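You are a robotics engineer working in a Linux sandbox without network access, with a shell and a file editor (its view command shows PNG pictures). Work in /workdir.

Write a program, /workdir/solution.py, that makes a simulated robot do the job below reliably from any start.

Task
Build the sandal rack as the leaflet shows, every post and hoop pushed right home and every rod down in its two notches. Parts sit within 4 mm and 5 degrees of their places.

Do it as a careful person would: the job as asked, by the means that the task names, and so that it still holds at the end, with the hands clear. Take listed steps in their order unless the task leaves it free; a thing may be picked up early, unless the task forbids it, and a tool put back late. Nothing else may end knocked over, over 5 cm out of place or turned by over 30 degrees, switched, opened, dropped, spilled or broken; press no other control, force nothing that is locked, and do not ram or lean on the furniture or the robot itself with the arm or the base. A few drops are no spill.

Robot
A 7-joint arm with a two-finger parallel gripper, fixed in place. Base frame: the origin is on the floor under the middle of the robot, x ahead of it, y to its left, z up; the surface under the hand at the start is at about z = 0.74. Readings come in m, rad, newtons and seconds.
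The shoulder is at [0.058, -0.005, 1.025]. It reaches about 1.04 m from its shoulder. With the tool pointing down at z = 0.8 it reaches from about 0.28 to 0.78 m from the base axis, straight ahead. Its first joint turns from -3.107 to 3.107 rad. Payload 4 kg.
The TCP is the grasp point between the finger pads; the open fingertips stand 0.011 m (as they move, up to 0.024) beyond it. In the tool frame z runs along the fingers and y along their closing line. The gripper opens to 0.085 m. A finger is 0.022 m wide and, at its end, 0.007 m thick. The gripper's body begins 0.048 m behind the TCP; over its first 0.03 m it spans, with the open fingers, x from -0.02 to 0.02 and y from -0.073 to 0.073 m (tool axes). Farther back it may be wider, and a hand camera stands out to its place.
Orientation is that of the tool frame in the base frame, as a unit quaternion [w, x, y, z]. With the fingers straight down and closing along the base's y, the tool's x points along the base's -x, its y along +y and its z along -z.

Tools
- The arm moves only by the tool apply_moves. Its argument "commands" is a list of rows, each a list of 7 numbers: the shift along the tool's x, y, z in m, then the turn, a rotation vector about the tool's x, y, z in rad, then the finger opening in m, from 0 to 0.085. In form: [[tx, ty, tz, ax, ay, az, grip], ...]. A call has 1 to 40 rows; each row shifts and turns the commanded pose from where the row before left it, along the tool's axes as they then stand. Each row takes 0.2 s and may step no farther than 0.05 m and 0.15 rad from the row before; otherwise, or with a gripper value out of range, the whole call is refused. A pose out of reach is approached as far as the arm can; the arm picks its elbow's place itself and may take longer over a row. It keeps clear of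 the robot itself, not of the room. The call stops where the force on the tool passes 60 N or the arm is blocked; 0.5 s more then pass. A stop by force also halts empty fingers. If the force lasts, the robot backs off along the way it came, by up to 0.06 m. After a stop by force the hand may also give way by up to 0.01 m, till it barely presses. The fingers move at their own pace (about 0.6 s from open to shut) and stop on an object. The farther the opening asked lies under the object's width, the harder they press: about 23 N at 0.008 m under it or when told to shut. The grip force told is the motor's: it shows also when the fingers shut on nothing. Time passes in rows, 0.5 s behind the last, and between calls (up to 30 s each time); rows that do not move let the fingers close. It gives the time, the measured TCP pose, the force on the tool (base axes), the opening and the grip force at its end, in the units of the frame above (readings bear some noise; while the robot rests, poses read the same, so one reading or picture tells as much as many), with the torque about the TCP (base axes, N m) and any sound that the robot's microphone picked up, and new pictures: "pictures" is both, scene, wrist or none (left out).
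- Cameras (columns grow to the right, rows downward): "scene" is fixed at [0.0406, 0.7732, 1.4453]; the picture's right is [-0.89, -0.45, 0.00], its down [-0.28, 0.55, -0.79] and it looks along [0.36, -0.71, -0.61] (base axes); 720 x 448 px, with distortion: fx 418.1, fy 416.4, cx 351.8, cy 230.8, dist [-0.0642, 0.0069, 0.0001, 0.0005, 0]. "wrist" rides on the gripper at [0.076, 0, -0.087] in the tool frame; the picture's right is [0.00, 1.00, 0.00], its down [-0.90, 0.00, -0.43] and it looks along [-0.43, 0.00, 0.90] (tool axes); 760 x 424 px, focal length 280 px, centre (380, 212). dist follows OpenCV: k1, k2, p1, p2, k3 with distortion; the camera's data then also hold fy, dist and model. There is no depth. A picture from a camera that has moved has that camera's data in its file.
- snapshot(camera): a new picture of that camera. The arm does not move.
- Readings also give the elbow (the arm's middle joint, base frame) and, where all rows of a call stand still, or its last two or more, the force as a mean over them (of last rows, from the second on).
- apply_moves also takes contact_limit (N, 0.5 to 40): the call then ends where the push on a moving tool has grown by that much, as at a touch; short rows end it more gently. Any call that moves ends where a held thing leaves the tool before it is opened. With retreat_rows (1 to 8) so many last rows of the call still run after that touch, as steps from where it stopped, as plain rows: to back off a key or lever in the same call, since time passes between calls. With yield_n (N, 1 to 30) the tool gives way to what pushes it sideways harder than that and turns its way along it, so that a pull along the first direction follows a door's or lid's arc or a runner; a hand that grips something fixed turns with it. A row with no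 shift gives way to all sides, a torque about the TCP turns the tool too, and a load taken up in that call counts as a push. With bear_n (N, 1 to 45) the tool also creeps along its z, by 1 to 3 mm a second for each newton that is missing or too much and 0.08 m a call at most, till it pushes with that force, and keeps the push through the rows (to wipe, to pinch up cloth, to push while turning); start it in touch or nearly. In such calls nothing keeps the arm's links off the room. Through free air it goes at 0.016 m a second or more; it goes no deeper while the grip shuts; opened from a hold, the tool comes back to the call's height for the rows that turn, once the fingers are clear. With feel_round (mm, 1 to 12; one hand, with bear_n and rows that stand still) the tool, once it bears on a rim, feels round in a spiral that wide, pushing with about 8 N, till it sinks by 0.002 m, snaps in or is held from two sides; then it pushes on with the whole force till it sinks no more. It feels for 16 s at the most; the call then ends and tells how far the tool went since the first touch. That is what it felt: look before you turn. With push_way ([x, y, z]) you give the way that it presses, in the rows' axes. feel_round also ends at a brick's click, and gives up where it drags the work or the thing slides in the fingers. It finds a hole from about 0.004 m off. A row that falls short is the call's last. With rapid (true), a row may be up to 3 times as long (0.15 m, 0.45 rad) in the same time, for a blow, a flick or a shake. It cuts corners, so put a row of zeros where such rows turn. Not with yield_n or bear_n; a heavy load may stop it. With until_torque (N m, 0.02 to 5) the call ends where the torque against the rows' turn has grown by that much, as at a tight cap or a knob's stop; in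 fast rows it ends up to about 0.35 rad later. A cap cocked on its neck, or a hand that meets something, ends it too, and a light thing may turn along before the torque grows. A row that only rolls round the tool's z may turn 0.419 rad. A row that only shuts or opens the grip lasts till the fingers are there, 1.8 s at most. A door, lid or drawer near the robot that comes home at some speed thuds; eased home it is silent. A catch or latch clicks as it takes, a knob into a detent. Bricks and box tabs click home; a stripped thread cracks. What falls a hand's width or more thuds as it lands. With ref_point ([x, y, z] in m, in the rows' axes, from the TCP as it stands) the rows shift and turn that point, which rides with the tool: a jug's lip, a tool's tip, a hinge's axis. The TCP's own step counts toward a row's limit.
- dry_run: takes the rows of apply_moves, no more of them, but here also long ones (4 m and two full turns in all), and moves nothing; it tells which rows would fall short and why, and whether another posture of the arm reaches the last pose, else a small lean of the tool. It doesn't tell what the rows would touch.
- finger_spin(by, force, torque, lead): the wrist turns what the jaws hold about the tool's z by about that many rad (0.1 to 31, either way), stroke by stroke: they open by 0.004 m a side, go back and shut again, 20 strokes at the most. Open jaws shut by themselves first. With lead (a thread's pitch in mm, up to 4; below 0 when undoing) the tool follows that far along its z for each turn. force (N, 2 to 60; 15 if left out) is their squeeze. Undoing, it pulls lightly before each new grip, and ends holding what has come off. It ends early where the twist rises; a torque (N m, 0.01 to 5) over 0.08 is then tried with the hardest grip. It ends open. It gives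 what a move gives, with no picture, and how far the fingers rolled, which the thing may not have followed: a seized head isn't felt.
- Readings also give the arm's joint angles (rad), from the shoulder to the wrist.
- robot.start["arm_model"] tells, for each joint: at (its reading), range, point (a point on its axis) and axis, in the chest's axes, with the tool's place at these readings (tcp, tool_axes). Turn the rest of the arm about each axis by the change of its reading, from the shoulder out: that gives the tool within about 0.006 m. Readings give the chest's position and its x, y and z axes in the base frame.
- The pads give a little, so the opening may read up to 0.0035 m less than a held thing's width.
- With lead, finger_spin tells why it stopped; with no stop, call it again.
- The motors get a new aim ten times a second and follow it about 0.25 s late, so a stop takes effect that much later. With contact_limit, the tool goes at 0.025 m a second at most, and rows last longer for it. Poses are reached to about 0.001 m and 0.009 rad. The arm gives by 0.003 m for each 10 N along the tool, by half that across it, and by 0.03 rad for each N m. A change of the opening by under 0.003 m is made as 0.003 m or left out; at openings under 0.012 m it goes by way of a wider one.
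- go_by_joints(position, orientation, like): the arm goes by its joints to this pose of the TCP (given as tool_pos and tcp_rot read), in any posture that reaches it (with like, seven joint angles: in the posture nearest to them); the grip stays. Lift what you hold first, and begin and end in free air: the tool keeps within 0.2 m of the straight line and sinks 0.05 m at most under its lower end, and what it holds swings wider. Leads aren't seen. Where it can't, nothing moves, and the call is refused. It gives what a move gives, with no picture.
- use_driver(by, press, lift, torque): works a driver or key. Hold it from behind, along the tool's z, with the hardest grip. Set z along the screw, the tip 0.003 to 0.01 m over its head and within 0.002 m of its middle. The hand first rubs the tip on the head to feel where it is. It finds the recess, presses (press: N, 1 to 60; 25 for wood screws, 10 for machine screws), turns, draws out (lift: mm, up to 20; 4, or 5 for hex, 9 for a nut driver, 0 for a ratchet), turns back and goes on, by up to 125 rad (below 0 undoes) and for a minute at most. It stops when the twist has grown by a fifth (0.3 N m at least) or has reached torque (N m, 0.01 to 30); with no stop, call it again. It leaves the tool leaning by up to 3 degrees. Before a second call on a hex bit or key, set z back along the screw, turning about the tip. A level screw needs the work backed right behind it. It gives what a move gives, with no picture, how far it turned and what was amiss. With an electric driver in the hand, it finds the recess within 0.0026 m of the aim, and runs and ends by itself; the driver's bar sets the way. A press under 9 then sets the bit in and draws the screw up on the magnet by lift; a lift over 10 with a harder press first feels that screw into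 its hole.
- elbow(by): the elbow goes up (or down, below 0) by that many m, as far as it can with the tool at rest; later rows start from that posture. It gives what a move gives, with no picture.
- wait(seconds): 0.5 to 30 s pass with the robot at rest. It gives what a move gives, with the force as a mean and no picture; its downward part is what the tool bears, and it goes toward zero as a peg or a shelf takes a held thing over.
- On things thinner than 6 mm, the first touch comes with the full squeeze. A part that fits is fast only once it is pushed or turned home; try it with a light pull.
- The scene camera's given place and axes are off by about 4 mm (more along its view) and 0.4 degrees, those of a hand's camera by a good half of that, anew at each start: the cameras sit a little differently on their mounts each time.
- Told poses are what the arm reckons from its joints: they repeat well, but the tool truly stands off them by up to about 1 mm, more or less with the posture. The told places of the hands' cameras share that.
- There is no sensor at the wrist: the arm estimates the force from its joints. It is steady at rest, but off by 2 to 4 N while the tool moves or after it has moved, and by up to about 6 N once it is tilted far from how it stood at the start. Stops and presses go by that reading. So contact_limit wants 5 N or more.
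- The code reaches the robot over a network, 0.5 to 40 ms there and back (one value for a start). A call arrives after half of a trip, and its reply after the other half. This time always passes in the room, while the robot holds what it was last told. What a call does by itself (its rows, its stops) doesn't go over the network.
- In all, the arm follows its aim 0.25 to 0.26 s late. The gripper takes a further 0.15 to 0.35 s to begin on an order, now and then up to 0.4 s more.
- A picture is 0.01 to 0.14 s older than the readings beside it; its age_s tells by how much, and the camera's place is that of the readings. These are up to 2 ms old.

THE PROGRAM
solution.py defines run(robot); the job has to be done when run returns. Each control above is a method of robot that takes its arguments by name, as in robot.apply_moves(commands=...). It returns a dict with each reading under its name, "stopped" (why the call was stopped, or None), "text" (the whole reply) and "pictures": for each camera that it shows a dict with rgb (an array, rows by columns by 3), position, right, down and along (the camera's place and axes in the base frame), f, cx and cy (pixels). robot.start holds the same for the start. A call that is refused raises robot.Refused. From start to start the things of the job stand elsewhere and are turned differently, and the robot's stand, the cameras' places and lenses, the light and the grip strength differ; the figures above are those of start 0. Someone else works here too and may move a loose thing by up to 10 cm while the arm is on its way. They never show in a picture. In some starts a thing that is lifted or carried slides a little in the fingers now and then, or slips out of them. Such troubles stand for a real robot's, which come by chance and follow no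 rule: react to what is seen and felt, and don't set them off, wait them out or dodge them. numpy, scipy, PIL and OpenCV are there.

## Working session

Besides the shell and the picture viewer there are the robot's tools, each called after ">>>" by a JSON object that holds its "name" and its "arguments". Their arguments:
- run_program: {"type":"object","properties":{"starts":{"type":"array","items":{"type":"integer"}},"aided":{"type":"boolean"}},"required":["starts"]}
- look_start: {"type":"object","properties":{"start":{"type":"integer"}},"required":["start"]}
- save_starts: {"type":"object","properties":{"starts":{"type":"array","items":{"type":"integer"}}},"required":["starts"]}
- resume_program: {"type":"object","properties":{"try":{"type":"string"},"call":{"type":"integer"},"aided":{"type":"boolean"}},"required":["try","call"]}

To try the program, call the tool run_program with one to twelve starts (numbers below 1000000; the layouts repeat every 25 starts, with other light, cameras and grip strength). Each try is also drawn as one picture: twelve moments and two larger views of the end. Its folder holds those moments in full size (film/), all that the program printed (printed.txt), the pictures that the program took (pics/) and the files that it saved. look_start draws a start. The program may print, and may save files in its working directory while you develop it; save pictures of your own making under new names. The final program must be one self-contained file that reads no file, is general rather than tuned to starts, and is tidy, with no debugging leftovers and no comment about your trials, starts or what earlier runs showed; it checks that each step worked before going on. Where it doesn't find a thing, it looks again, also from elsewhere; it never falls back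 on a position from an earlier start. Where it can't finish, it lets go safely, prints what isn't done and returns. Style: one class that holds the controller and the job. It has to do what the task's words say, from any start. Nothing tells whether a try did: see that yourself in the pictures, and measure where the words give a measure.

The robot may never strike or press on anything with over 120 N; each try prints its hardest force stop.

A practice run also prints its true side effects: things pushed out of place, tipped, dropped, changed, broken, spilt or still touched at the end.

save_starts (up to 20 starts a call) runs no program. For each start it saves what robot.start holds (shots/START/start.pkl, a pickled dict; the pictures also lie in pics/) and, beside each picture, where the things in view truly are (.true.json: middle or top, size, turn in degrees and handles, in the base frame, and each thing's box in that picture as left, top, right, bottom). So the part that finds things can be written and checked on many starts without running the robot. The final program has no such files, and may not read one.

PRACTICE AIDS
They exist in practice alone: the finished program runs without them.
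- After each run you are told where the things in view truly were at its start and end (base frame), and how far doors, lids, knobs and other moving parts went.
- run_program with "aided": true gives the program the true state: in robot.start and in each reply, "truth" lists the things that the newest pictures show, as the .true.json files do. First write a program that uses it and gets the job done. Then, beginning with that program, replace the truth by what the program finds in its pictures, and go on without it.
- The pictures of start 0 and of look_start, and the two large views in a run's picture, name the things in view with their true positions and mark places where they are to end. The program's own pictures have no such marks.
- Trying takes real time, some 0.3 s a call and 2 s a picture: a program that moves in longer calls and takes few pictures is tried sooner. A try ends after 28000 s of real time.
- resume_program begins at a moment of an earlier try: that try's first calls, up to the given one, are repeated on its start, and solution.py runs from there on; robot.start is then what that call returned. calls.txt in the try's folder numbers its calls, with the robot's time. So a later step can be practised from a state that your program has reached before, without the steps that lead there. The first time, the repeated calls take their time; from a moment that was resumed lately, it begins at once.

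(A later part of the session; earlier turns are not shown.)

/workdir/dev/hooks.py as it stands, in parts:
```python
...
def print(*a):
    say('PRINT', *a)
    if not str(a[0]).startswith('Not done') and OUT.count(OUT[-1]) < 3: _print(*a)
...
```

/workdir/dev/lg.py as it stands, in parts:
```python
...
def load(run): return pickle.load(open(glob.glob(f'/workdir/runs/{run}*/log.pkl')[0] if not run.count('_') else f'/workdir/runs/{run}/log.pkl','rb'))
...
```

View /workdir/runs/018_start4/film.png

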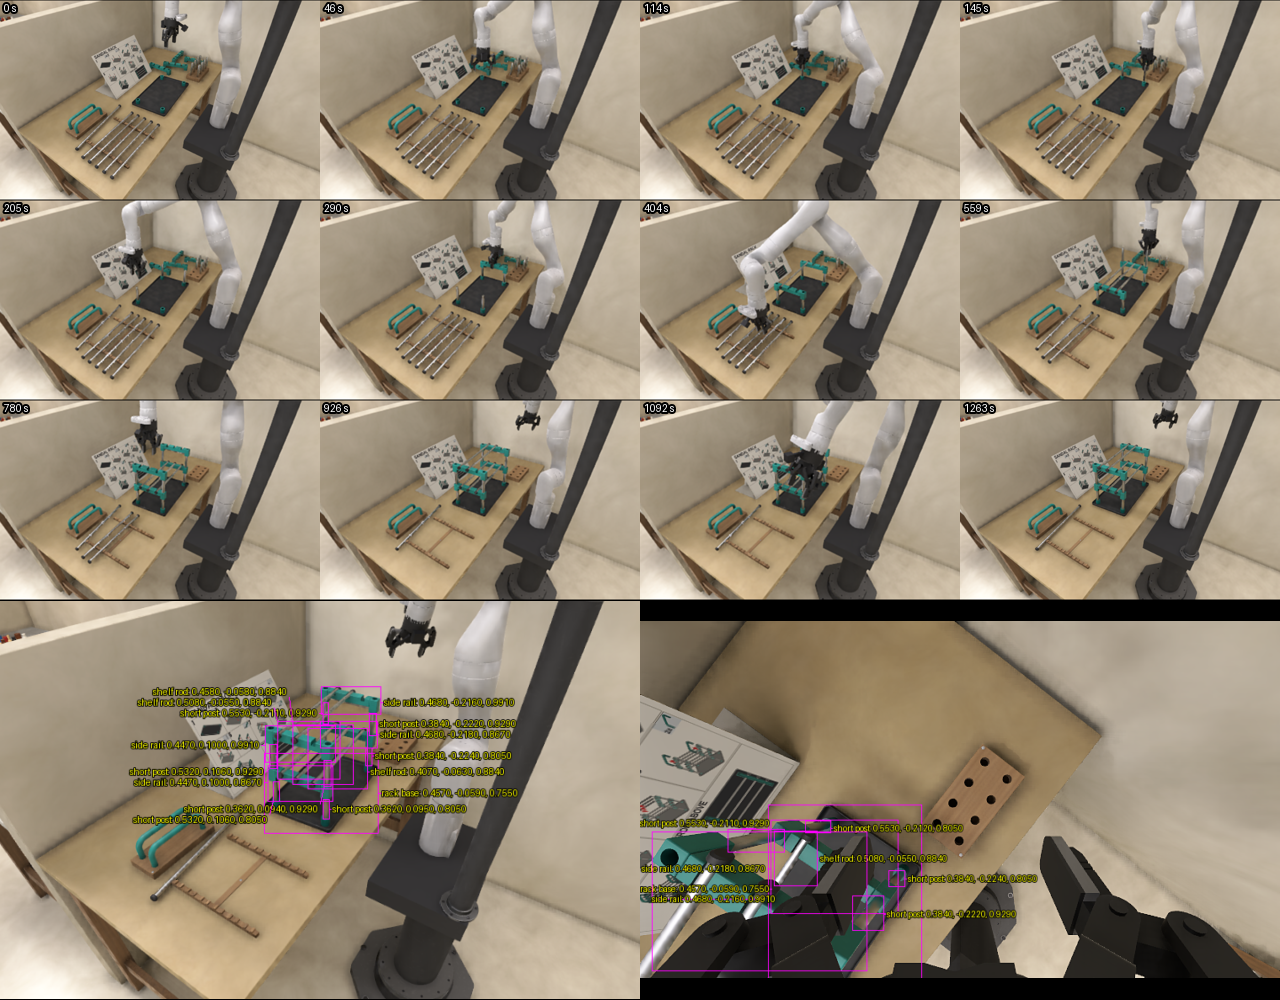

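```bash
cd /workdir; for s in 4 7 12 15; do echo == $s; grep -v "^    fit\|probe\|settle\|TRUE" runs/018_start$s/trace.txt | awk '/SLOT 1[67]/{p=1} p' | head -24 | cut -c1-220; grep "find rod" runs/018_start$s/trace.txt | head -1; done
```

```text
== 4
SLOT 16 rod call 296 view 138 t 835.9
    plan [453.5 389.5 756.8] g 0  0.012 cost 0.4 tilt 0 [ 0.   0.8 -0.8]
  peck [0. 0. 0.] [-1.7 -1.1] True
  inspect [0.6 0.8]
SLOT 17 rod call 317 view 145 t 892.1
PRINT Setback: no rod lies where it can be taken.
SLOT 17 rod call 325 view 153 t 944.3
PRINT Setback: no rod lies where it can be taken.
  unfold [0.709, -0.094, -0.333, 1.859, -0.077, 0.934, 0.089] [0.997, 0.094, -0.113, 1.351, 0.012, 1.696, -0.007]
SLOT 17 rod call 338 view 162 t 1001.4
PRINT Setback: no rod lies where it can be taken.
  unfold [-0.574, 0.129, 0.721, 1.674, -0.138, 0.93, 0.134] [-1.166, 0.089, 0.038, 1.354, -0.002, 1.698, 0.007]
SLOT 17 rod call 351 view 171 t 1060.8
PRINT Setback: no rod lies where it can be taken.
  unfold [0.33, -0.115, -0.677, 1.862, -0.145, 0.934, 0.154] [1.072, 0.093, -0.047, 1.351, 0.002, 1.698, 0.002]
SLOT 17 rod call 364 view 180 t 1119.3
PRINT Setback: no rod lies where it can be taken.
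  unfold [-0.592, 0.188, 0.602, 1.597, -0.176, 0.956, 0.161] [-0.97, 0.089, 0.122, 1.354, -0.009, 1.7, 0.012]
SLOT 17 rod call 375 view 188 t 1176.0
PRINT Setback: no rod lies where it can be taken.
  unfold [-0.059, -0.108, -0.85, 1.843, -0.166, 0.935, 0.182] [0.845, 0.096, -0.084, 1.349, 0.01, 1.698, -0.009]
SLOT 17 rod call 386 view 196 t 1232.3
PRINT Setback: no rod lies where it can be taken.
PRINT Not done: a rod of step 7.
  find rod 6 [[496, 390, 757, 0.85, 316.0], [585, 372, 749, 0.82, 334.0], [454, 390, 757, 0.78, 237.0], [318, 390, 756, 0.76, 149.0], [363, 390, 755, 0.7, 116.0], [408, 389, 757, 0.69, 148.0]] views 1
== 7
SLOT 16 rod call 300 view 144 t 912.9
PRINT Setback: no rod lies where it can be taken.
SLOT 16 rod call 308 view 152 t 965.1
    plan [276.9 352.9 747.6] g 1  0.012 cost 1.1 tilt 0 [-0.   0.5 -0.6]
  peck [0. 0. 0.] [-2.1 -1.9] True
  inspect [2.4 0. ]
SLOT 17 rod call 327 view 159 t 1015.3
PRINT Setback: no rod lies where it can be taken.
SLOT 17 rod call 335 view 167 t 1066.4
PRINT Setback: no rod lies where it can be taken.
  unfold [-0.874, 0.115, 0.374, 1.67, -0.07, 0.922, 0.066] [-1.154, 0.093, 0.054, 1.358, -0.005, 1.696, 0.009]
SLOT 17 rod call 348 view 176 t 1125.0
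PRINT Setback: no rod lies where it can be taken.
  unfold [0.295, -0.113, -0.7, 1.862, -0.161, 0.935, 0.18] [1.073, 0.093, -0.044, 1.356, 0.0, 1.695, 0.002]
SLOT 17 rod call 361 view 185 t 1183.9
PRINT Setback: no rod lies where it can be taken.
  unfold [-0.59, 0.188, 0.604, 1.609, -0.18, 0.942, 0.159] [-1.019, 0.087, 0.066, 1.363, -0.003, 1.689, 0.009]
SLOT 17 rod call 372 view 193 t 1240.9
PRINT Setback: no rod lies where it can be taken.
  unfold [-0.159, -0.119, -0.939, 1.85, -0.182, 0.927, 0.199] [0.86, 0.094, -0.065, 1.356, 0.009, 1.695, -0.003]
SLOT 17 rod call 383 view 201 t 1297.9
PRINT Setback: no rod lies where it can be taken.
  unfold [-0.206, 0.136, 0.815, 1.681, -0.173, 0.93, 0.162] [-0.873, 0.093, 0.035, 1.36, -0.002, 1.693, 0.003]
SLOT 17 rod call 394 view 209 t 1355.7
  find rod 6 [[498, 409, 757, 0.82, 293.0], [586, 374, 748, 0.8, 314.0], [277, 352, 748, 0.78, 135.0], [453, 391, 757, 0.77, 226.0], [351, 390, 756, 0.74, 140.0], [408, 390, 756, 0.7, 141.0]] views 1
== 12
SLOT 16 rod call 339 view 182 t 1115.0
PRINT Setback: no rod lies where it can be taken.
SLOT 16 rod call 347 view 190 t 1167.6
PRINT Setback: no rod lies where it can be taken.
  unfold [0.705, -0.052, -0.244, 1.834, -0.028, 0.92, 0.031] [0.855, 0.094, -0.129, 1.358, 0.012, 1.691, -0.01]
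SLOT 16 rod call 360 view 199 t 1224.5
PRINT Setback: no rod lies where it can be taken.
  unfold [-0.635, 0.155, 0.593, 1.644, -0.148, 0.929, 0.134] [-1.031, 0.086, 0.117, 1.367, -0.01, 1.688, 0.012]
SLOT 16 rod call 371 view 207 t 1280.8
PRINT Setback: no rod lies where it can be taken.
  unfold [0.026, -0.183, -0.909, 1.88, -0.271, 0.951, 0.297] [1.058, 0.096, -0.096, 1.356, 0.009, 1.695, -0.005]
SLOT 16 rod call 384 view 216 t 1340.7
PRINT Setback: no rod lies where it can be taken.
  unfold [-0.621, 0.133, 0.658, 1.676, -0.147, 0.922, 0.134] [-1.117, 0.091, 0.08, 1.36, -0.009, 1.695, 0.012]
SLOT 16 rod call 395 view 224 t 1398.4
PRINT Setback: no rod lies where it can be taken.
  unfold [-0.082, -0.105, -1.005, 1.84, -0.166, 0.918, 0.185] [0.986, 0.094, -0.07, 1.356, 0.007, 1.695, 0.0]
SLOT 16 rod call 406 view 232 t 1455.9
PRINT Setback: no rod lies where it can be taken.
PRINT Not done: a rod of step 7.
PRINT Not done: a rod of step 7.
PRINT Not done: a hoop of step 8.
PRINT Not done: a hoop of step 8.
PRINT filled 16 calls 407 views 232 real 1704 cpu 547 po0.6/1.1 po0.2/1.1[1] po0.2/0.2 po0.2/0.4 ra0.3/-0.2 ra0.4/0.2 ro1.2/-0.8 ro0.8/0.7 ro2.4/1.0 po1.2/1.4 po1.2/0.6 po0.7/1.2 po0.8/1.2 ra0.3/-0.3 ra0.6/0.1 ro1.8/1.1
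  find rod 6 [[265, 324, 747, 0.76, 126.0], [454, 340, 756, 0.76, 237.0], [581, 336, 747, 0.76, 290.0], [497, 340, 756, 0.75, 240.0], [363, 341, 757, 0.74, 155.0], [409, 340, 756, 0.68, 144.0]] views 1
== 15
SLOT 16 rod call 305 view 157 t 949.0
    plan [453.7 340.2 757.3] g 0  0.012 cost 0.4 tilt 0 [-0.   0.7 -0.9]
  peck [0. 0. 0.] [-2.2 -1.4] True
  inspect [1.4 0.6]
SLOT 17 rod call 325 view 164 t 1005.3
    plan [295.7 247.5 755.7] g 0  0.012 cost 3.7 tilt 3 [-0.1  0.4 -0.7]
PRINT Setback: the fingers did not get round a rod.
SLOT 17 rod call 338 view 175 t 1051.6
    plan [295.9 247.5 756.3] g 0  0.012 cost 6.7 tilt 3 [-0.1  0.4 -0.7]
PRINT Setback: the fingers did not get round a rod.
  unfold [0.754, 0.445, -0.113, 2.108, 0.148, 0.632, 0.684] [0.702, 0.098, -0.115, 1.319, 0.007, 1.726, -0.005]
SLOT 17 rod call 354 view 186 t 1108.2
    plan [295.6 247.5 756.1] g 0  0.012 cost 9.7 tilt 3 [-0.1  0.4 -0.7]
PRINT Setback: the fingers did not get round a rod.
  unfold [0.792, 0.44, -0.068, 2.115, 0.12, 0.62, 0.702] [0.749, 0.093, -0.066, 1.321, 0.007, 1.724, 0.0]
SLOT 17 rod call 370 view 197 t 1182.4
    plan [295.7 247.7 756.4] g 0  0.012 cost 12.7 tilt 3 [-0.1  0.4 -0.7]
PRINT Setback: the fingers did not get round a rod.
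  unfold [0.761, 0.442, -0.105, 2.112, 0.143, 0.63, 0.682] [0.714, 0.099, -0.108, 1.316, 0.012, 1.73, -0.009]
SLOT 17 rod call 386 view 208 t 1260.4
    plan [296.  247.6 756.5] g 0  0.012 cost 15.6 tilt 3 [-0.1  0.4 -0.7]
PRINT Setback: the fingers did not get round a rod.
  unfold [0.77, 0.442, -0.093, 2.114, 0.138, 0.623, 0.693] [0.721, 0.096, -0.091, 1.319, 0.007, 1.723, -0.01]
SLOT 17 rod call 402 view 219 t 1337.9
  find rod 6 [[566, 360, 755, 0.86, 375.0], [454, 340, 757, 0.82, 289.0], [497, 340, 757, 0.81, 288.0], [363, 340, 757, 0.81, 194.0], [409, 340, 757, 0.71, 161.0], [295, 248, 756, 0.67, 108.0]] views 1
```

```bash
cd /workdir; ls shots shots/4 shots/4/pics; python3 - <<'E'
import json,glob
for s in range(25):
    out=[]
    for f in glob.glob(f'/workdir/shots/{s}/pics/*scene*.true.json')+glob.glob(f'/workdir/shots/{s}/*scene*.true.json'):
        d=json.load(open(f))
        d=d if isinstance(d,list) else d.get('things',d)
        for t in d:
            if 'rod' in t['name']: out.append((t['centre'],t['yaw']))
    print(s,out)
E
cat dev/t9.py; cat dev/lg.py; cat dev/top.py
```

```text
shots:
0
1
10
11
12
13
14
15
16
17
18
19
2
20
21
22
23
24
3
4
5
6
7
8
9

shots/4:
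pics
start.pkl

shots/4/pics:
000_scene.json
000_scene.png
000_scene.true.json
000_wrist.json
000_wrist.png
000_wrist.true.json
0 [([0.318, 0.29, 0.758], -90.0), ([0.363, 0.29, 0.758], -90.0), ([0.408, 0.29, 0.758], -90.0)]
1 [([0.217, 0.368, 0.749], -89.0), ([0.314, 0.34, 0.758], -90.0), ([0.359, 0.34, 0.758], -90.0)]
2 [([0.32, 0.359, 0.749], -92.0), ([0.413, 0.34, 0.758], -90.0), ([0.458, 0.34, 0.758], -90.0)]
3 [([0.327, 0.322, 0.749], -87.0), ([0.39, 0.306, 0.758], -90.0), ([0.458, 0.34, 0.758], -90.0)]
4 [([0.318, 0.39, 0.758], -90.0), ([0.363, 0.39, 0.758], -90.0), ([0.408, 0.39, 0.758], -90.0)]
5 [([0.268, 0.34, 0.758], -90.0), ([0.313, 0.343, 0.758], -90.0), ([0.358, 0.34, 0.758], -90.0)]
6 [([0.268, 0.261, 0.749], -89.0), ([0.363, 0.34, 0.758], -90.0), ([0.408, 0.34, 0.758], -90.0)]
7 [([0.278, 0.352, 0.749], -84.0), ([0.352, 0.39, 0.758], -96.0), ([0.408, 0.39, 0.758], -90.0)]
8 [([0.268, 0.34, 0.758], -90.0), ([0.313, 0.34, 0.758], -90.0), ([0.358, 0.34, 0.758], -90.0)]
9 [([0.268, 0.29, 0.758], -90.0), ([0.225, 0.257, 0.749], -91.0), ([0.358, 0.29, 0.758], -90.0)]
10 [([0.369, 0.34, 0.758], -90.0), ([0.414, 0.34, 0.758], -90.0), ([0.459, 0.34, 0.758], -90.0)]
11 [([0.223, 0.235, 0.749], -84.0), ([0.313, 0.24, 0.758], -90.0), ([0.358, 0.24, 0.758], -90.0)]
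12 [([0.266, 0.324, 0.749], -94.0), ([0.363, 0.34, 0.758], -90.0), ([0.408, 0.34, 0.758], -90.0)]
13 [([0.278, 0.319, 0.749], -86.0), ([0.363, 0.34, 0.758], -90.0), ([0.408, 0.34, 0.758], -90.0)]
14 [([0.27, 0.267, 0.749], -91.0), ([0.34, 0.342, 0.758], -92.0), ([0.408, 0.34, 0.758], -90.0)]
15 [([0.296, 0.248, 0.758], -85.0), ([0.363, 0.34, 0.758], -90.0), ([0.408, 0.34, 0.758], -90.0)]
16 [([0.292, 0.423, 0.754], -87.0), ([0.364, 0.39, 0.758], -90.0), ([0.409, 0.39, 0.758], -90.0), ([0.454, 0.39, 0.758], -90.0), ([0.496, 0.39, 0.758], -90.0), ([0.544, 0.39, 0.758], -90.0)]
17 [([0.224, 0.251, 0.749], -92.0), ([0.313, 0.29, 0.758], -90.0), ([0.358, 0.29, 0.758], -90.0)]
18 [([0.272, 0.406, 0.749], -95.0), ([0.364, 0.44, 0.758], -90.0), ([0.409, 0.44, 0.758], -90.0)]
19 [([0.233, 0.257, 0.749], -91.0), ([0.313, 0.29, 0.758], -90.0), ([0.358, 0.29, 0.758], -90.0), ([0.403, 0.29, 0.758], -90.0), ([0.447, 0.326, 0.758], -90.0)]
20 [([0.288, 0.336, 0.749], -90.0), ([0.363, 0.39, 0.758], -90.0), ([0.408, 0.39, 0.758], -90.0)]
21 [([0.221, 0.215, 0.749], -90.0), ([0.29, 0.291, 0.758], -88.0), ([0.358, 0.29, 0.758], -90.0)]
22 [([0.233, 0.302, 0.749], -92.0), ([0.314, 0.34, 0.758], -90.0), ([0.359, 0.34, 0.758], -90.0)]
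23 [([0.318, 0.29, 0.758], -90.0), ([0.363, 0.29, 0.758], -90.0), ([0.408, 0.29, 0.758], -90.0), ([0.453, 0.29, 0.758], -90.0), ([0.496, 0.29, 0.758], -90.0), ([0.543, 0.29, 0.758], -90.0)]
24 [([0.283, 0.426, 0.749], -93.0), ([0.363, 0.39, 0.758], -90.0), ([0.408, 0.39, 0.758], -90.0)]
from off import *
rng=np.random.default_rng(int(sys.argv[1]) if len(sys.argv)>1 else 0)
for st in range(25):
    TT={}
    for c in('scene','wrist'):
        for t in json.load(open(f'/workdir/shots/{st}/pics/000_{c}.true.json'))['things']: TT[(t['name'],tuple(t['centre']))]=t
    b=blank(); b.things=[Record(kind=k,pose=T,failures=0) for k,T in (truepose(t) for t in TT.values() if t['name'] in('rack base','short post','side rail','shelf rod','end hoop'))]
    b.base=[t for t in b.things if t.kind=='base'][0]
    if len(sys.argv)>1:
        r=max((t for t in b.things if t.kind=='rail'),key=lambda t:norm(t.pose[:2,3])); r.pose=pose(0.08*unit(r.pose[:3,3]*(1,1,0)))@r.pose@pose(turn=rng.normal()*.3*Z)
    c=np.mean([t.pose[:3,3] for t in b.things if t.kind=='post'],0); b.things.append(Record(kind='post stand',pose=pose((c[0],c[1],.74),PI/2*Z)))
    b.stand=np.max([t.pose[:2,3] for t in b.things if t.kind=='post'],0)-(.027,.075); b.things[-1].pose[:2,3]=b.stand
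    out=[];t0=time.time()
    for kind,depth,places in STEPS:
        for place in places:
            slot=Record(kind=kind,depth=depth*MM,place=place)
            parts=[t for t in b.things if t.kind==kind and not hasattr(t,'done')]
            if not parts: parts=[Record(kind=kind,failures=0,pose=pose((0.5,0.55,0.757) if kind=='rod' else (.5,-.45,.762) if kind=='rail' else (0.7,0.42,0.816),PI/2*Z))]; b.things+=parts
            part=parts[0]
            while kind=='rail' or len(sys.argv)==1:
              try: p=b.plan(parts,slot)
              except RuntimeError as e: out.append(f'FAIL {kind} {parts[0].pose[:2,3]}'); break
              part=p.part; T=part.pose@p.twin@p.grasp.tool
              if p.interim: D=b.base.pose@p.place; out.append(f'RELAY[g{p.grasp.cost:.1f} {p.cost:.1f} r{to_polar(part.pose)[0]:.2f} tilt{np.degrees(np.arccos(-T[2,2])):.0f} ->{D[:2,3]}]'); part.pose=D; continue
              if p.cost>6: out.append(f'{kind}[g{p.grasp.cost:.1f} {p.cost:.1f} tilt{np.degrees(np.arccos(-T[2,2])):.0f}]')
              break
            part.pose=b.base.pose@place; part.done=1
    print(st,f'{time.time()-t0:.0f}s',*out)
"""usage: lg.py RUN item... ; item = vN (view) | fN (fit overlay, last view; fN.k = k-th view) | gN (grip overlay at view N). opts: s=scale c=cols crop=WxH"""
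from off import *
def load(run): return pickle.load(open(glob.glob(f'/workdir/runs/{run}*/log.pkl')[0] if not run.count('_') else f'/workdir/runs/{run}/log.pkl','rb'))
def view(L,i,held=None):
    d=L['views'][i]; im=cv2.GaussianBlur(cv2.imdecode(d['jpg'],1).astype(np.float32),(0,0),0.7)
    if held is None and d['held']: held=Record(kind=d['held'][0],grip=d['held'][1])
    return Record(told=d['told'],tool=d['tool'],image=im,level=float(np.median(im)),f=d['f'],centre=d['centre'],size=np.array(im.shape[1::-1]),gap=d['gap'],held=held,id=i)
def state(L,n):
    F=L['fits'][n]; b=blank(); b.mount=F['mount']; b.table=F['table']; b.things=[Record(kind=k,pose=T) for k,T,own in F['things'] if not own]
    part=Record(kind=F['kind'],pose=F['result'][0]); return b,part,[view(L,i) for i in F['views']],F
def gstate(L,n):
    E=[e for e in L['events'] if e['view']==n][0]; b=blank(); b.mount=E['mount']; b.things=[Record(kind=k,pose=T) for k,T in E['things']]
    b.held=Record(kind=E['kind'],grip=E['before']); b.view=view(L,n,b.held); b.tool=b.view.tool; return b,E
if __name__=='__main__':
    L=load(sys.argv[1]); o=dict(a.split('=') for a in sys.argv[2:] if '=' in a); s=float(o.get('s',1)); crop=tuple(map(int,o['crop'].split('x'))) if 'crop' in o else None; ims=[]
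    for a in sys.argv[2:]:
        if '=' in a: continue
        if '_' in a: L=load(a); continue
        if a[0]=='v': im=cv2.resize(cv2.imdecode(L['views'][int(a[1:])]['jpg'],1)[:,:,::-1].copy(),None,fx=s,fy=s)
        if a[0]=='f':
            n,k=(a[1:]+'.-1').split('.')[:2]; b,p,V,F=state(L,int(n)); im=draw(b,[(p,p.pose)]+[(Record(kind=kk),p.pose@T) for kk,T in F['riders']],V[int(k)],s,crop=crop)
        if a[0]=='g': b,E=gstate(L,int(a[1:])); im=draw(b,[(b.held,E['after'])],b.view,s,held=True,crop=crop)
        im=im.copy(); cv2.putText(im,a,(5,20),0,0.7,(255,0,255),2); ims.append(im)
    mont(ims,'/workdir/pics/a.png',int(o.get('c',2)))
from lg import *
ims=[]
for run in sys.argv[1:]:
    L=load(run); b,p,V,F=state(L,3); V=[view(L,i) for i in range(1,9)]
    ch=[]
    for c in range(3):
        cues=[]
        for v in V:
            w=b.cue(v,TEAL)[...,1]**4*50; cues.append(np.dstack([v.image[...,c]*w,w]))
        ch.append(b.chart(V,cues,b.table))
    im=np.clip(np.dstack(ch[::-1]),0,255).astype(np.uint8).copy()
    st=[t for t in b.things if t.kind=='post stand'][0].pose[:2,3]
    for y in np.arange(-.9,.8,.1): r=int((y+.95)/CELL); cv2.line(im,(0,r),(14,r),(0,0,255),1)
    r=int((st[1]-.27+.95)/CELL); cv2.line(im,(0,r),(430,r),(255,0,255),1)
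    im=np.ascontiguousarray(im.transpose(1,0,2)[::-1,::-1]); cv2.putText(im,f'{run} stand {st.round(2)}',(5,20),0,.6,(255,0,255),2); ims.append(im)
mont(ims,'/workdir/pics/a.png',2)
```

```bash
cd /workdir; awk '/SLOT 17/{p=1} p' runs/018_start15/trace.txt | head -12 | cut -c1-220; ls runs/018_start15/film
```

```text
SLOT 17 rod call 325 view 164 t 1005.3
    plan [295.7 247.5 755.7] g 0  0.012 cost 3.7 tilt 3 [-0.1  0.4 -0.7]
    probe 327 10 left [-0.5  0.2  0.4] z 837.3 F [1.1, 1.2, 0.5]  gap 0.0323
    fit 203 rod [164] [0.8, -0.5, 0.4, -1.2, -0.2, -0.9] 0.9 118
    fit 204 rod [71, 164, 164] [0.7, -0.0, 0.9, 0.1, -0.0, -0.5] 0.79 348
    probe 329 8 left [ 1.4 -0.5  7.5] z 775.3 F [0.1, -1.0, 1.0] stop gap 0.0323
PRINT Setback: the fingers did not get round a rod.
    fit 205 base [172, 173, 174] [-0.1, 0.5, 0.0, 0.0, 0.0, 0.4] 0.59 1239
    fit 206 hoop [172, 173, 174] [0.1, 0.0, -0.4, -3.7, -4.3, 0.8] 0.9 782
    fit 207 hoop [172, 173, 174] [0.3, 0.0, -0.6, -1.9, 6.5, 2.0] 0.91 695
    fit 208 rod [172, 173, 174] [-0.5, -0.0, -0.3, -0.8, -0.0, 0.9] 0.79 181
    fit 209 rod [172, 173, 174] [0.2, 1.0, -1.2, -3.5, 0.4, -0.3] 0.6 143
00_0s.png
01_37s.png
02_107s.png
03_173s.png
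04_245s.png
05_340s.png
06_472s.png
07_652s.png
08_857s.png
09_1076s.png
10_1293s.png
11_1465s.png
```

```bash
cd /workdir/dev; grep -h "mount True" ../runs/018_start*/trace.txt; python3 lg.py 018_start15 v164 v165 v176 v177 018_start12 v183 v184 s=1 c=2
```

```text
  mount True [0.3, 1.7, -0.5, -4.0, -2.4, 4.3] [ 397.9 -167.2  740.3]
  mount True [0.3, 1.7, -0.5, -4.0, -2.6, 4.5] [ 397.9 -167.2  740.3]
  mount True [-0.9, 1.5, 0.3, -2.1, 4.9, -2.2] [472.4 -82.  740.3]
  mount True [-0.9, 1.5, 0.3, -2.2, 4.9, -2.4] [472.4 -82.  740.3]
  mount True [1.1, 1.4, 0.1, -5.2, -3.1, 2.7] [488.5 -66.  740.7]
  mount True [1.1, 1.4, 0.1, -5.2, -3.1, 2.7] [488.5 -66.  740.7]
  mount True [1.3, 0.7, 1.6, -0.1, -0.3, 2.0] [458.2 -58.1 741. ]
  mount True [1.4, 0.6, 1.8, -0.2, -0.3, 2.0] [458.2 -58.2 740.7]
  mount True [-2.5, 0.3, -2.4, -1.2, -2.1, -2.2] [504.4 -81.4 740.8]
  mount True [-2.8, 0.1, -2.1, -1.4, -1.5, -2.0] [504.4 -81.4 740.5]
  mount True [1.4, 1.5, -3.5, 2.4, -2.6, 2.0] [473.9  20.6 740.4]
  mount True [1.4, 1.4, -3.5, 2.2, -2.5, 2.1] [473.9  20.6 740.5]
```

View /workdir/pics/a.png

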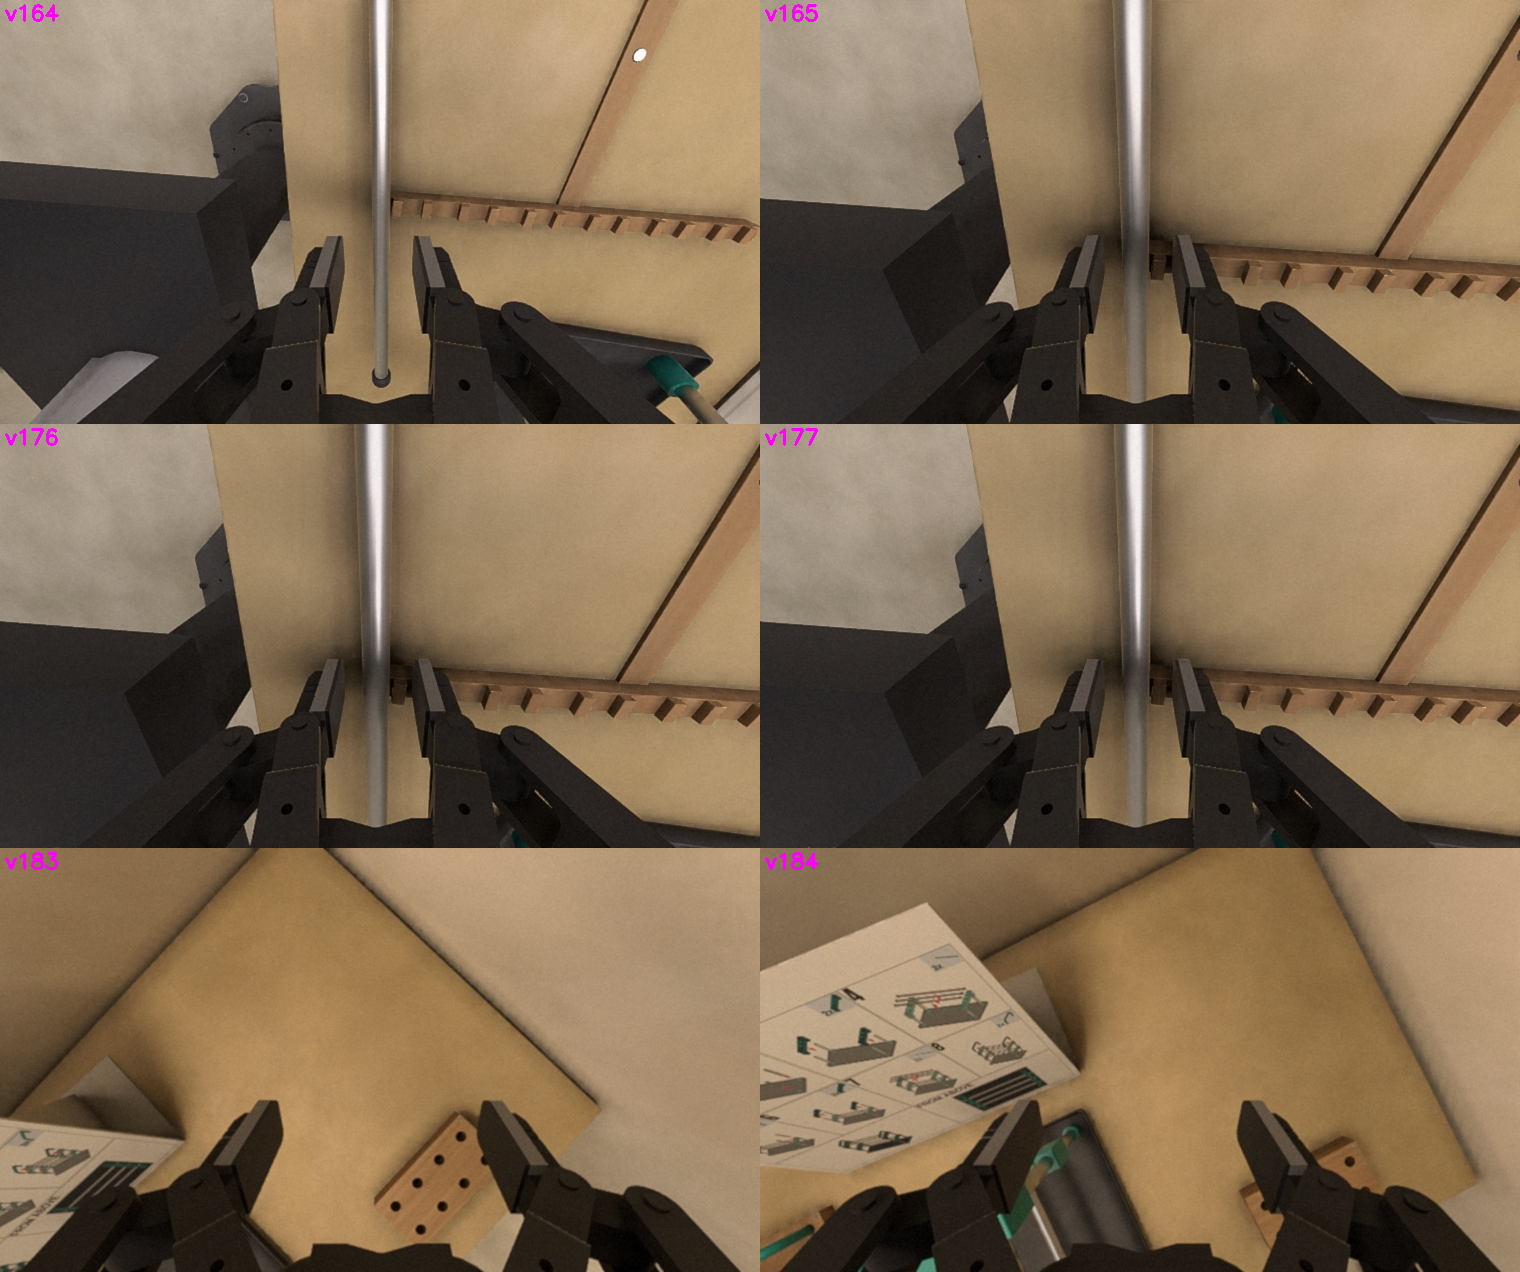

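```bash
cd /workdir; awk '/SLOT 2 /{p=1} /SLOT 3 /{p=0} p' runs/018_start11/trace.txt | cut -c1-170 | (head -36; echo ...; tail -26)
```

```text
SLOT 2 post call 44 view 27 t 160.2
    plan [ 284.2 -495.8  805.8] g 0  0.016 cost 0.6 tilt 1 [ 0.   1.  -0.4]
    probe 46 10 left [0.  0.5 0.1] z 922.1 F [1.1, -0.2, -0.4]  gap 0.0364
    fit 28 post [27] [0.0, 0.5, -0.5, -0.4, -1.2, 0.0] 0.8 84
    fit 29 post [8, 27, 27] [0.4, 0.2, 0.1, -1.8, -4.8, 0.0] 0.77 245
    probe 47 8 left [ 0.  -0.1 -0.5] z 851.6 F [0.1, -1.5, -0.7]  gap 0.0364
    fit 30 post [28] [-1.0, 0.5, -0.8, -2.8, 1.5, -0.1] 0.86 141
    probe 49 30 left [-0.9 -0.3 -0.4] z 891.3 F [1.4, -0.3, -1.2]  gap 0.016
    fit 31 post [29] [0.0, -0.0, -0.0, -2.2, -0.0, 0.0] 0.61 49
    probe 51 10 left [-0.2  0.3  0.3] z 922.4 F [0.5, -1.3, -0.1]  gap 0.016
    fit 32 base [30] [-0.5, 0.3, 0.0, 0.0, 0.0, 0.9] 0.77 195
    probe 53 6 left [0.1 0.2 0.6] z 889.7 F [0.8, -1.1, -2.0]  gap 0.016
    fit 33 base [30, 31] [0.1, 0.1, 0.0, 0.0, 0.0, -0.3] 0.74 355
    probe 54 6 left [-0.1  0.3  0.2] z 880.3 F [1.9, -1.3, -1.6]  gap 0.016
    settle 2 [[-0.1, -0.2, 0.1]]
    probe 57 5 left [ 0.3 -0.4  7.7] z 876.9 F [1.4, -0.9, -0.9] stop gap 0.016
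  peck [0. 0. 0.] [25.8] False
    probe 58 20 left [-0.2  0.2  0.1] z 907.0 F [-0.2, -0.8, -1.5]  gap 0.016
    probe 61 5 left [-0.5 -0.3 25. ] z 877.1 F [1.9, -0.3, -0.9] stop gap 0.016
  rim [0.0, 0.0, 0.0, 0.0, 0.0, 0.0]
    probe 62 20 left [-0.4  0.   0.6] z 885.7 F [1.5, 0.2, -1.7]  gap 0.016
    fit 34 base [32] [-0.4, -0.2, 0.0, 0.0, 0.0, -0.3] 0.82 215
    probe 63 6 left [ 0.4 -0.5 -0.4] z 879.7 F [0.6, -1.4, -1.6]  gap 0.016
    settle 2 [[-0.6, 0.5, -0.3]]
    probe 66 5 left [ 0.8 -0.3  7.9] z 876.7 F [0.4, -1.6, -1.3] stop gap 0.016
  peck [0. 0. 0.] [25.6] False
    probe 67 20 left [-0.6 -0.1  0.5] z 885.6 F [1.7, -2.1, -2.3]  gap 0.016
    fit 35 base [33] [0.2, 0.0, 0.0, 0.0, 0.0, -0.6] 0.79 200
    probe 68 6 left [-0.2 -0.4 -0.6] z 879.5 F [1.6, -1.6, -1.9]  gap 0.016
    settle 1 [[0.5, -0.3, -0.6]]
    probe 70 5 left [0.1 0.1 8.6] z 877.1 F [1.0, -1.3, -1.2] stop gap 0.016
  peck [-1.4  0.   0. ] [26.] False
    probe 71 20 left [-0.3 -0.1  0.2] z 885.3 F [0.4, -1.4, -1.7]  gap 0.016
    fit 36 base [34] [-0.2, 0.1, 0.0, 0.0, 0.0, 0.6] 0.74 171
    probe 72 6 left [ 0.8  0.2 -0.5] z 879.6 F [0.8, -0.6, -1.2]  gap 0.016
    settle 1 [[0.3, 0.2, -0.5]]
...
    fit 71 post [62, 63, 64] [-0.4, -0.6, 1.5, 0.8, 0.4, 0.0] 0.76 78
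  find post 2 [[284, -646, 806, 0.74, 144.0], [432, 49, 752, 0.58, 75.0]] views 57
SLOT 2 post call 184 view 69 t 395.8
    plan [ 337.7 -495.3  806.5] g 0  0.016 cost 0.0 tilt 1 [-0.   1.   0.5]
    fit 72 post [69] [-0.2, 0.2, -0.7, -0.1, -5.1, 0.0] 0.91 115
    fit 73 post [64, 69, 69] [-0.1, 0.1, -0.3, 0.7, -5.3, -0.0] 0.9 448
    probe 186 8 left [ 0.6 -0.6  0.4] z 852.7 F [0.2, -1.8, -1.0]  gap 0.0364
    fit 74 post [70] [0.1, 1.0, -0.8, 2.3, -4.6, -0.0] 0.92 163
    probe 188 30 left [ 0.2 -0.3 -1.2] z 891.9 F [0.0, -2.4, -2.9]  gap 0.016
    fit 75 post [71] [0.0, 0.1, -0.0, -0.8, -0.0, -0.0] 0.78 106
    probe 190 10 left [-1.  -0.5 -0.3] z 923.0 F [0.5, -1.9, -1.5]  gap 0.016
    fit 76 base [72] [-0.1, 0.3, 0.0, 0.0, 0.0, -0.8] 0.77 199
    probe 192 6 left [-0.2 -0.1 -0.5] z 889.8 F [0.6, -1.9, -0.8]  gap 0.016
    fit 77 base [72, 73] [-0.0, -0.1, 0.0, 0.0, 0.0, -0.2] 0.74 357
    probe 193 6 left [0.  0.1 0.1] z 881.4 F [0.7, -1.3, -1.5]  gap 0.016
    settle 1 [[0.2, 0.1, 0.1]]
    probe 194 5 left [0.5 0.1 0. ] z 870.4 F [1.0, -1.1, -1.5]  gap 0.016
    probe 196 12 left [0.5 0.2 5.5] z 849.8 F [-2.4, -1.7, 9.5]  gap 0.0157
  peck [0. 0. 0.] [-2.5] True
    fit 78 base [74, 75] [0.1, 0.1, 0.0, 0.0, 0.0, -0.3] 0.79 436
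    fit 79 post [74, 75] [0.0, 0.2, 0.9, 0.0, 7.5, -0.0] 0.81 171
    fit 80 post [74, 75] [0.1, 0.2, -11.1, -0.6, 15.5, -0.0] 0.83 182
    fit 81 post [74, 75] [0.1, 0.3, -5.6, -2.8, 3.6, 0.0] 0.53 22
  inspect [1.  1.9]
    TRUE rack base [0.398, -0.167, 0.755] 87.0 0 [0.74, 0.771]
    TRUE short post [0.492, -0.012, 0.805] -14.0 0 [0.745, 0.865]
```

```bash
cd /workdir; awk '/SLOT 12 /{p=1} p' runs/018_start11/trace.txt | grep -v "fit [0-9]* \(hoop\|rod\|rail\)" | cut -c1-200 | head -70
```

```text
SLOT 12 post call 355 view 146 t 885.4
    plan [431.6  49.3 752. ] g 6  0.016 cost 13.7 tilt 46 [0.  1.8 0. ]
    SHORT 356 rm can: row 12 (row 12: joint 6 at its end (1 is at the shoulder); short by 0.003 m and 0.052 rad) [-0.031, 0.712, -0.188, 0.909, 0.051, 2.051, 0.384]
PRINT Setback: the arm fell short (None).
    fit 173 base [151, 152, 153] [-0.1, -0.4, 0.0, 0.0, 0.0, -0.0] 0.68 948
    fit 184 post [151, 152, 153] [-0.2, -0.7, -0.6, 0.0, -1.2, -2.0] 0.64 21
    fit 185 post [151, 152, 153] [0.2, 0.0, -0.3, 2.2, -5.3, 0.0] 0.83 156
    fit 186 post [151, 152, 153] [-0.8, 0.6, -2.5, 0.3, 2.1, 0.0] 0.92 92
    fit 187 post [151, 152, 153] [0.2, 0.1, 0.3, -2.0, 0.3, 0.0] 0.76 132
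SLOT 12 post call 364 view 154 t 912.4
    plan [431.4  48.6 751.5] g 6  0.016 cost 17.5 tilt 46 [0.  1.8 0. ]
    SHORT 365 rm can: row 17 (row 17: joint 6 at its end (1 is at the shoulder); short by 0.027 m and 0.122 rad) [-0.222, 0.75, -0.304, 0.909, 0.094, 2.049, -0.178]
PRINT Setback: the arm fell short (None).
    SHORT 366 rm can: row 1 (row 1: joint 6 at its end (1 is at the shoulder); short by 0.011 m and 0.0 rad) [-0.168, 0.733, -0.166, 0.906, 0.031, 2.054, -0.12]
  unfold [-0.222, 0.75, -0.304, 0.909, 0.094, 2.049, -0.178] [-0.119, 0.089, -0.054, 1.417, 0.005, 1.637, -0.002]
    fit 188 base [159, 160, 161] [0.1, 0.0, 0.0, 0.0, 0.0, 0.4] 0.68 902
    fit 199 post [159, 160, 161] [1.9, 0.3, 0.4, -0.1, 0.8, -4.4] 0.58 24
    fit 200 post [159, 160, 161] [0.1, -0.1, -0.2, 4.0, -2.7, -0.0] 0.8 145
    fit 201 post [159, 160, 161] [-0.1, 0.1, -0.0, 0.2, -1.4, -0.0] 0.54 12
    fit 202 post [159, 160, 161] [0.1, 0.6, -0.8, 0.7, -4.6, -0.0] 0.75 111
  find post 1 [[174, -13, 745, 0.86, 91.0]] views 154
SLOT 12 post call 380 view 166 t 966.8
    plan [173.8 -13.3 744.6] g 7  0.016 cost 11.7 tilt 44 [-0.5  0.7  0.1]
    probe 383 10 left [-0.1 -0.7  0.2] z 836.6 F [-0.4, -1.7, -1.8]  gap 0.0364
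    fit 203 post [166] [-2.6, -1.0, 2.0, 3.6, -0.0, -0.2] 0.58 28
    fit 204 post [165, 166, 166] [-3.5, 2.7, -4.0, -12.6, -0.1, 11.1] 0.57 64
    SHORT 384 rm can: row 16 (row 16: the arm would meet the robot's body; short by 0.005 m and 0.0 rad) [1.333, 0.855, 0.22, 2.4, 0.239, 0.623, 0.192]
    probe 384 8 left [-0.9 -0.   6.5] z 768.2 F [-2.0, -1.9, -0.6]  gap 0.0364
    fit 205 post [167] [0.9, -0.1, 1.8, 1.6, -0.1, 6.7] 0.6 39
PRINT Setback: the fingers did not get round a post.
  unfold [1.347, 0.642, 0.243, 2.403, 0.239, 0.829, 0.243] [0.478, 0.086, 0.11, 1.428, -0.007, 1.63, 0.01]
    fit 206 base [173, 174, 175] [0.0, 0.2, 0.0, 0.0, 0.0, -0.4] 0.69 1067
    fit 217 post [173, 174, 175] [0.0, 0.0, 0.0, 0.0, 0.0, 0.0] 0.0 0
    fit 218 post [173, 174, 175] [-0.1, -0.5, -0.1, -1.4, -0.9, -0.0] 0.81 168
    fit 219 post [173, 174, 175] [-0.0, -0.4, 0.0, -0.3, -0.6, -0.0] 0.6 22
    fit 220 post [173, 174, 175] [0.1, 0.2, -0.3, -3.8, -2.9, 0.0] 0.76 126
  find post 1 [[173, -11, 743, 0.88, 110.0]] views 168
SLOT 12 post call 402 view 180 t 1079.0
PRINT Setback: no post lies where it can be taken.
  unfold [0.29, 0.028, 0.408, 1.597, -0.012, 1.517, -2.173] [-0.028, 0.084, 0.077, 1.468, -0.003, 1.59, 0.01]
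    fit 221 base [185, 186, 187] [-0.1, 0.1, 0.0, 0.0, 0.0, 0.4] 0.71 1032
    fit 232 post [185, 186, 187] [0.0, 0.0, 0.0, 0.0, 0.0, -0.0] 0.0 0
    fit 233 post [185, 186, 187] [0.2, -0.1, -0.2, 0.9, -5.0, 0.0] 0.82 153
    fit 234 post [185, 186, 187] [-0.8, 0.6, -2.2, 3.0, 4.9, 0.0] 0.91 91
    fit 235 post [185, 186, 187] [0.3, 0.7, -1.1, -0.9, -2.2, 0.0] 0.85 149
  find post 1 [[173, -14, 743, 0.9, 117.0]] views 180
SLOT 12 post call 416 view 192 t 1155.7
PRINT Setback: no post lies where it can be taken.
  unfold [0.229, 0.03, 0.342, 1.595, -0.009, 1.518, -2.175] [0.005, 0.082, 0.124, 1.47, -0.016, 1.59, 0.017]
    fit 236 base [197, 198, 199] [0.2, -0.1, 0.0, 0.0, 0.0, -0.9] 0.67 1065
    fit 247 post [197, 198, 199] [0.0, 0.0, 0.0, 0.0, 0.0, 0.0] 0.0 0
    fit 248 post [197, 198, 199] [-0.1, -0.3, -0.1, 0.6, 1.6, -0.0] 0.76 148
    fit 249 post [197, 198, 199] [0.0, 0.0, 0.0, 0.0, -0.0, -0.0] 0.0 0
    fit 250 post [197, 198, 199] [0.1, 0.7, -0.4, 6.0, -2.1, 0.0] 0.83 205
  find post 1 [[174, -14, 744, 0.89, 114.0]] views 192
SLOT 12 post call 430 view 204 t 1233.1
PRINT Setback: no post lies where it can be taken.
  unfold [0.34, 0.024, 0.48, 1.604, -0.01, 1.511, -2.189] [-0.031, 0.086, 0.108, 1.466, -0.012, 1.593, 0.023]
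    fit 251 base [209, 210, 211] [-0.3, 0.2, 0.0, 0.0, 0.0, 1.2] 0.68 900
  find rod 1 [[221, 235, 747, 0.74, 336.0]] views 204
    fit 262 post [209, 210, 211] [0.0, 0.0, 0.0, -0.0, 0.0, 0.0] 0.0 0
    fit 263 post [209, 210, 211] [0.0, -0.1, -0.2, 1.4, -3.5, -0.0] 0.83 151
    fit 264 post [209, 210, 211] [0.8, -2.0, -2.5, 7.9, 9.9, -0.0] 0.6 23
    fit 265 post [209, 210, 211] [0.1, -0.1, -0.6, -3.1, -1.1, 0.0] 0.82 148
  find post 1 [[173, -14, 744, 0.89, 115.0]] views 204
SLOT 12 post call 448 view 220 t 1350.2
PRINT Setback: no post lies where it can be taken.
PRINT Not done: a post of step 5.
PRINT Not done: a rail of step 6.
PRINT Not done: a rail of step 6.
```

```bash
cd /workdir; awk '/SLOT 2 /{p=1} /SLOT 3 /{p=0} p' runs/018_start11/trace.txt | grep -n "peck\|PRINT\|rim\|SOUND\|STOP\|find\|SLOT" | cut -c1-170 | tr '\n' ';'; echo; awk '/would not go in/{p=1} /SLOT 2 post call 184/{p=0} p' runs/018_start11/trace.txt | grep -v "fit [0-9]* \(hoop\|rod\|rail\)"| cut -c1-150; cd dev; python3 lg.py 018_start11 v28 v29 v31 v32 v71 v73 s=1 c=2
```

```text
1:SLOT 2 post call 44 view 27 t 160.2;17:  peck [0. 0. 0.] [25.8] False;20:  rim [0.0, 0.0, 0.0, 0.0, 0.0, 0.0];26:  peck [0. 0. 0.] [25.6] False;32:  peck [-1.4  0.   0. ] [26.] False;38:  peck [-0.7 -1.2  0. ] [25.3] False;44:  peck [ 0.7 -1.2  0. ] [25.6] False;50:  peck [ 1.4 -0.   0. ] [25.7] False;56:  peck [0.7 1.2 0. ] [25.8] False;62:  peck [-0.7  1.2  0. ] [25.7] False;65:  rim [0.0, -0.0, -0.1, -0.0, -0.0, 0.0];71:  peck [-2.8  0.   0. ] [25.8] False;77:  peck [-2.4 -1.4  0. ] [25.9] False;83:  peck [-1.4 -2.4  0. ] [25.7] False;89:  peck [-0.  -2.8  0. ] [25.5] False;95:  peck [ 1.4 -2.4  0. ] [25.5] False;101:  peck [ 2.4 -1.4  0. ] [25.9] False;107:  peck [ 2.8 -0.   0. ] [25.7] False;110:  rim [-0.0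, -0.0, -0.1, 0.0, 0.0, 0.0];116:  peck [2.4 1.4 0. ] [25.6] False;122:  peck [1.4 2.4 0. ] [26.] False;128:  peck [0.  2.8 0. ] [25.9] False;134:  peck [-1.4  2.4  0. ] [25.9] False;140:  peck [-2.4  1.4  0. ] [26.] False;143:PRINT Setback: a post would not go in.;144:    SOUND 170 ['heard: thud'];145:    STOP 170 stopped in row 9: the held thing left the tool; the commanded pose is now the measured one [-0.1  0.  -0.2  1.6 -0.   1.1  0. ] [0.5076, 0.0459, 1.1603] ;146:PRINT Setback: a post slipped out of the fingers.;160:  find rod 1 [[222, 235, 748, 0.7, 87.0]] views 57;167:  find post 2 [[284, -646, 806, 0.74, 144.0], [432, 49, 752, 0.58, 75.0]] views 57;168:SLOT 2 post call 184 view 69 t 395.8;184:  peck [0. 0. 0.] [-2.5] True;
PRINT Setback: a post would not go in.
    SOUND 170 ['heard: thud']
    STOP 170 stopped in row 9: the held thing left the tool; the commanded pose is now the measured one [-0.1  0.  -0.2  1.6 -0.   1.1  0. ] [0.5076, 
PRINT Setback: a post slipped out of the fingers.
  unfold [-0.073, 0.016, -0.169, 1.573, -0.005, 1.115, 0.01] [0.052, 0.087, -0.054, 1.529, 0.007, 1.525, -0.003]
    fit 54 base [62, 63, 64] [0.4, -0.5, 0.0, 0.0, 0.0, 1.5] 0.84 1053
  find rod 1 [[222, 235, 748, 0.7, 87.0]] views 57
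    fit 66 post [62, 63, 64] [0.7, 0.1, -0.7, 11.1, -6.5, 0.1] 0.76 141
    fit 67 post [62, 63, 64] [0.9, 0.4, 1.2, -1.1, -7.6, 0.1] 0.73 154
    fit 68 post [62, 63, 64] [-1.4, -0.7, -0.3, -7.9, 37.4, 0.0] 0.87 210
    fit 69 post [62, 63, 64] [0.5, 0.1, 0.5, -3.9, -1.8, -0.0] 0.68 89
    fit 70 post [62, 63, 64] [-0.1, -0.6, 0.0, -6.9, 2.2, 0.0] 0.83 255
    fit 71 post [62, 63, 64] [-0.4, -0.6, 1.5, 0.8, 0.4, 0.0] 0.76 78
  find post 2 [[284, -646, 806, 0.74, 144.0], [432, 49, 752, 0.58, 75.0]] views 57
```

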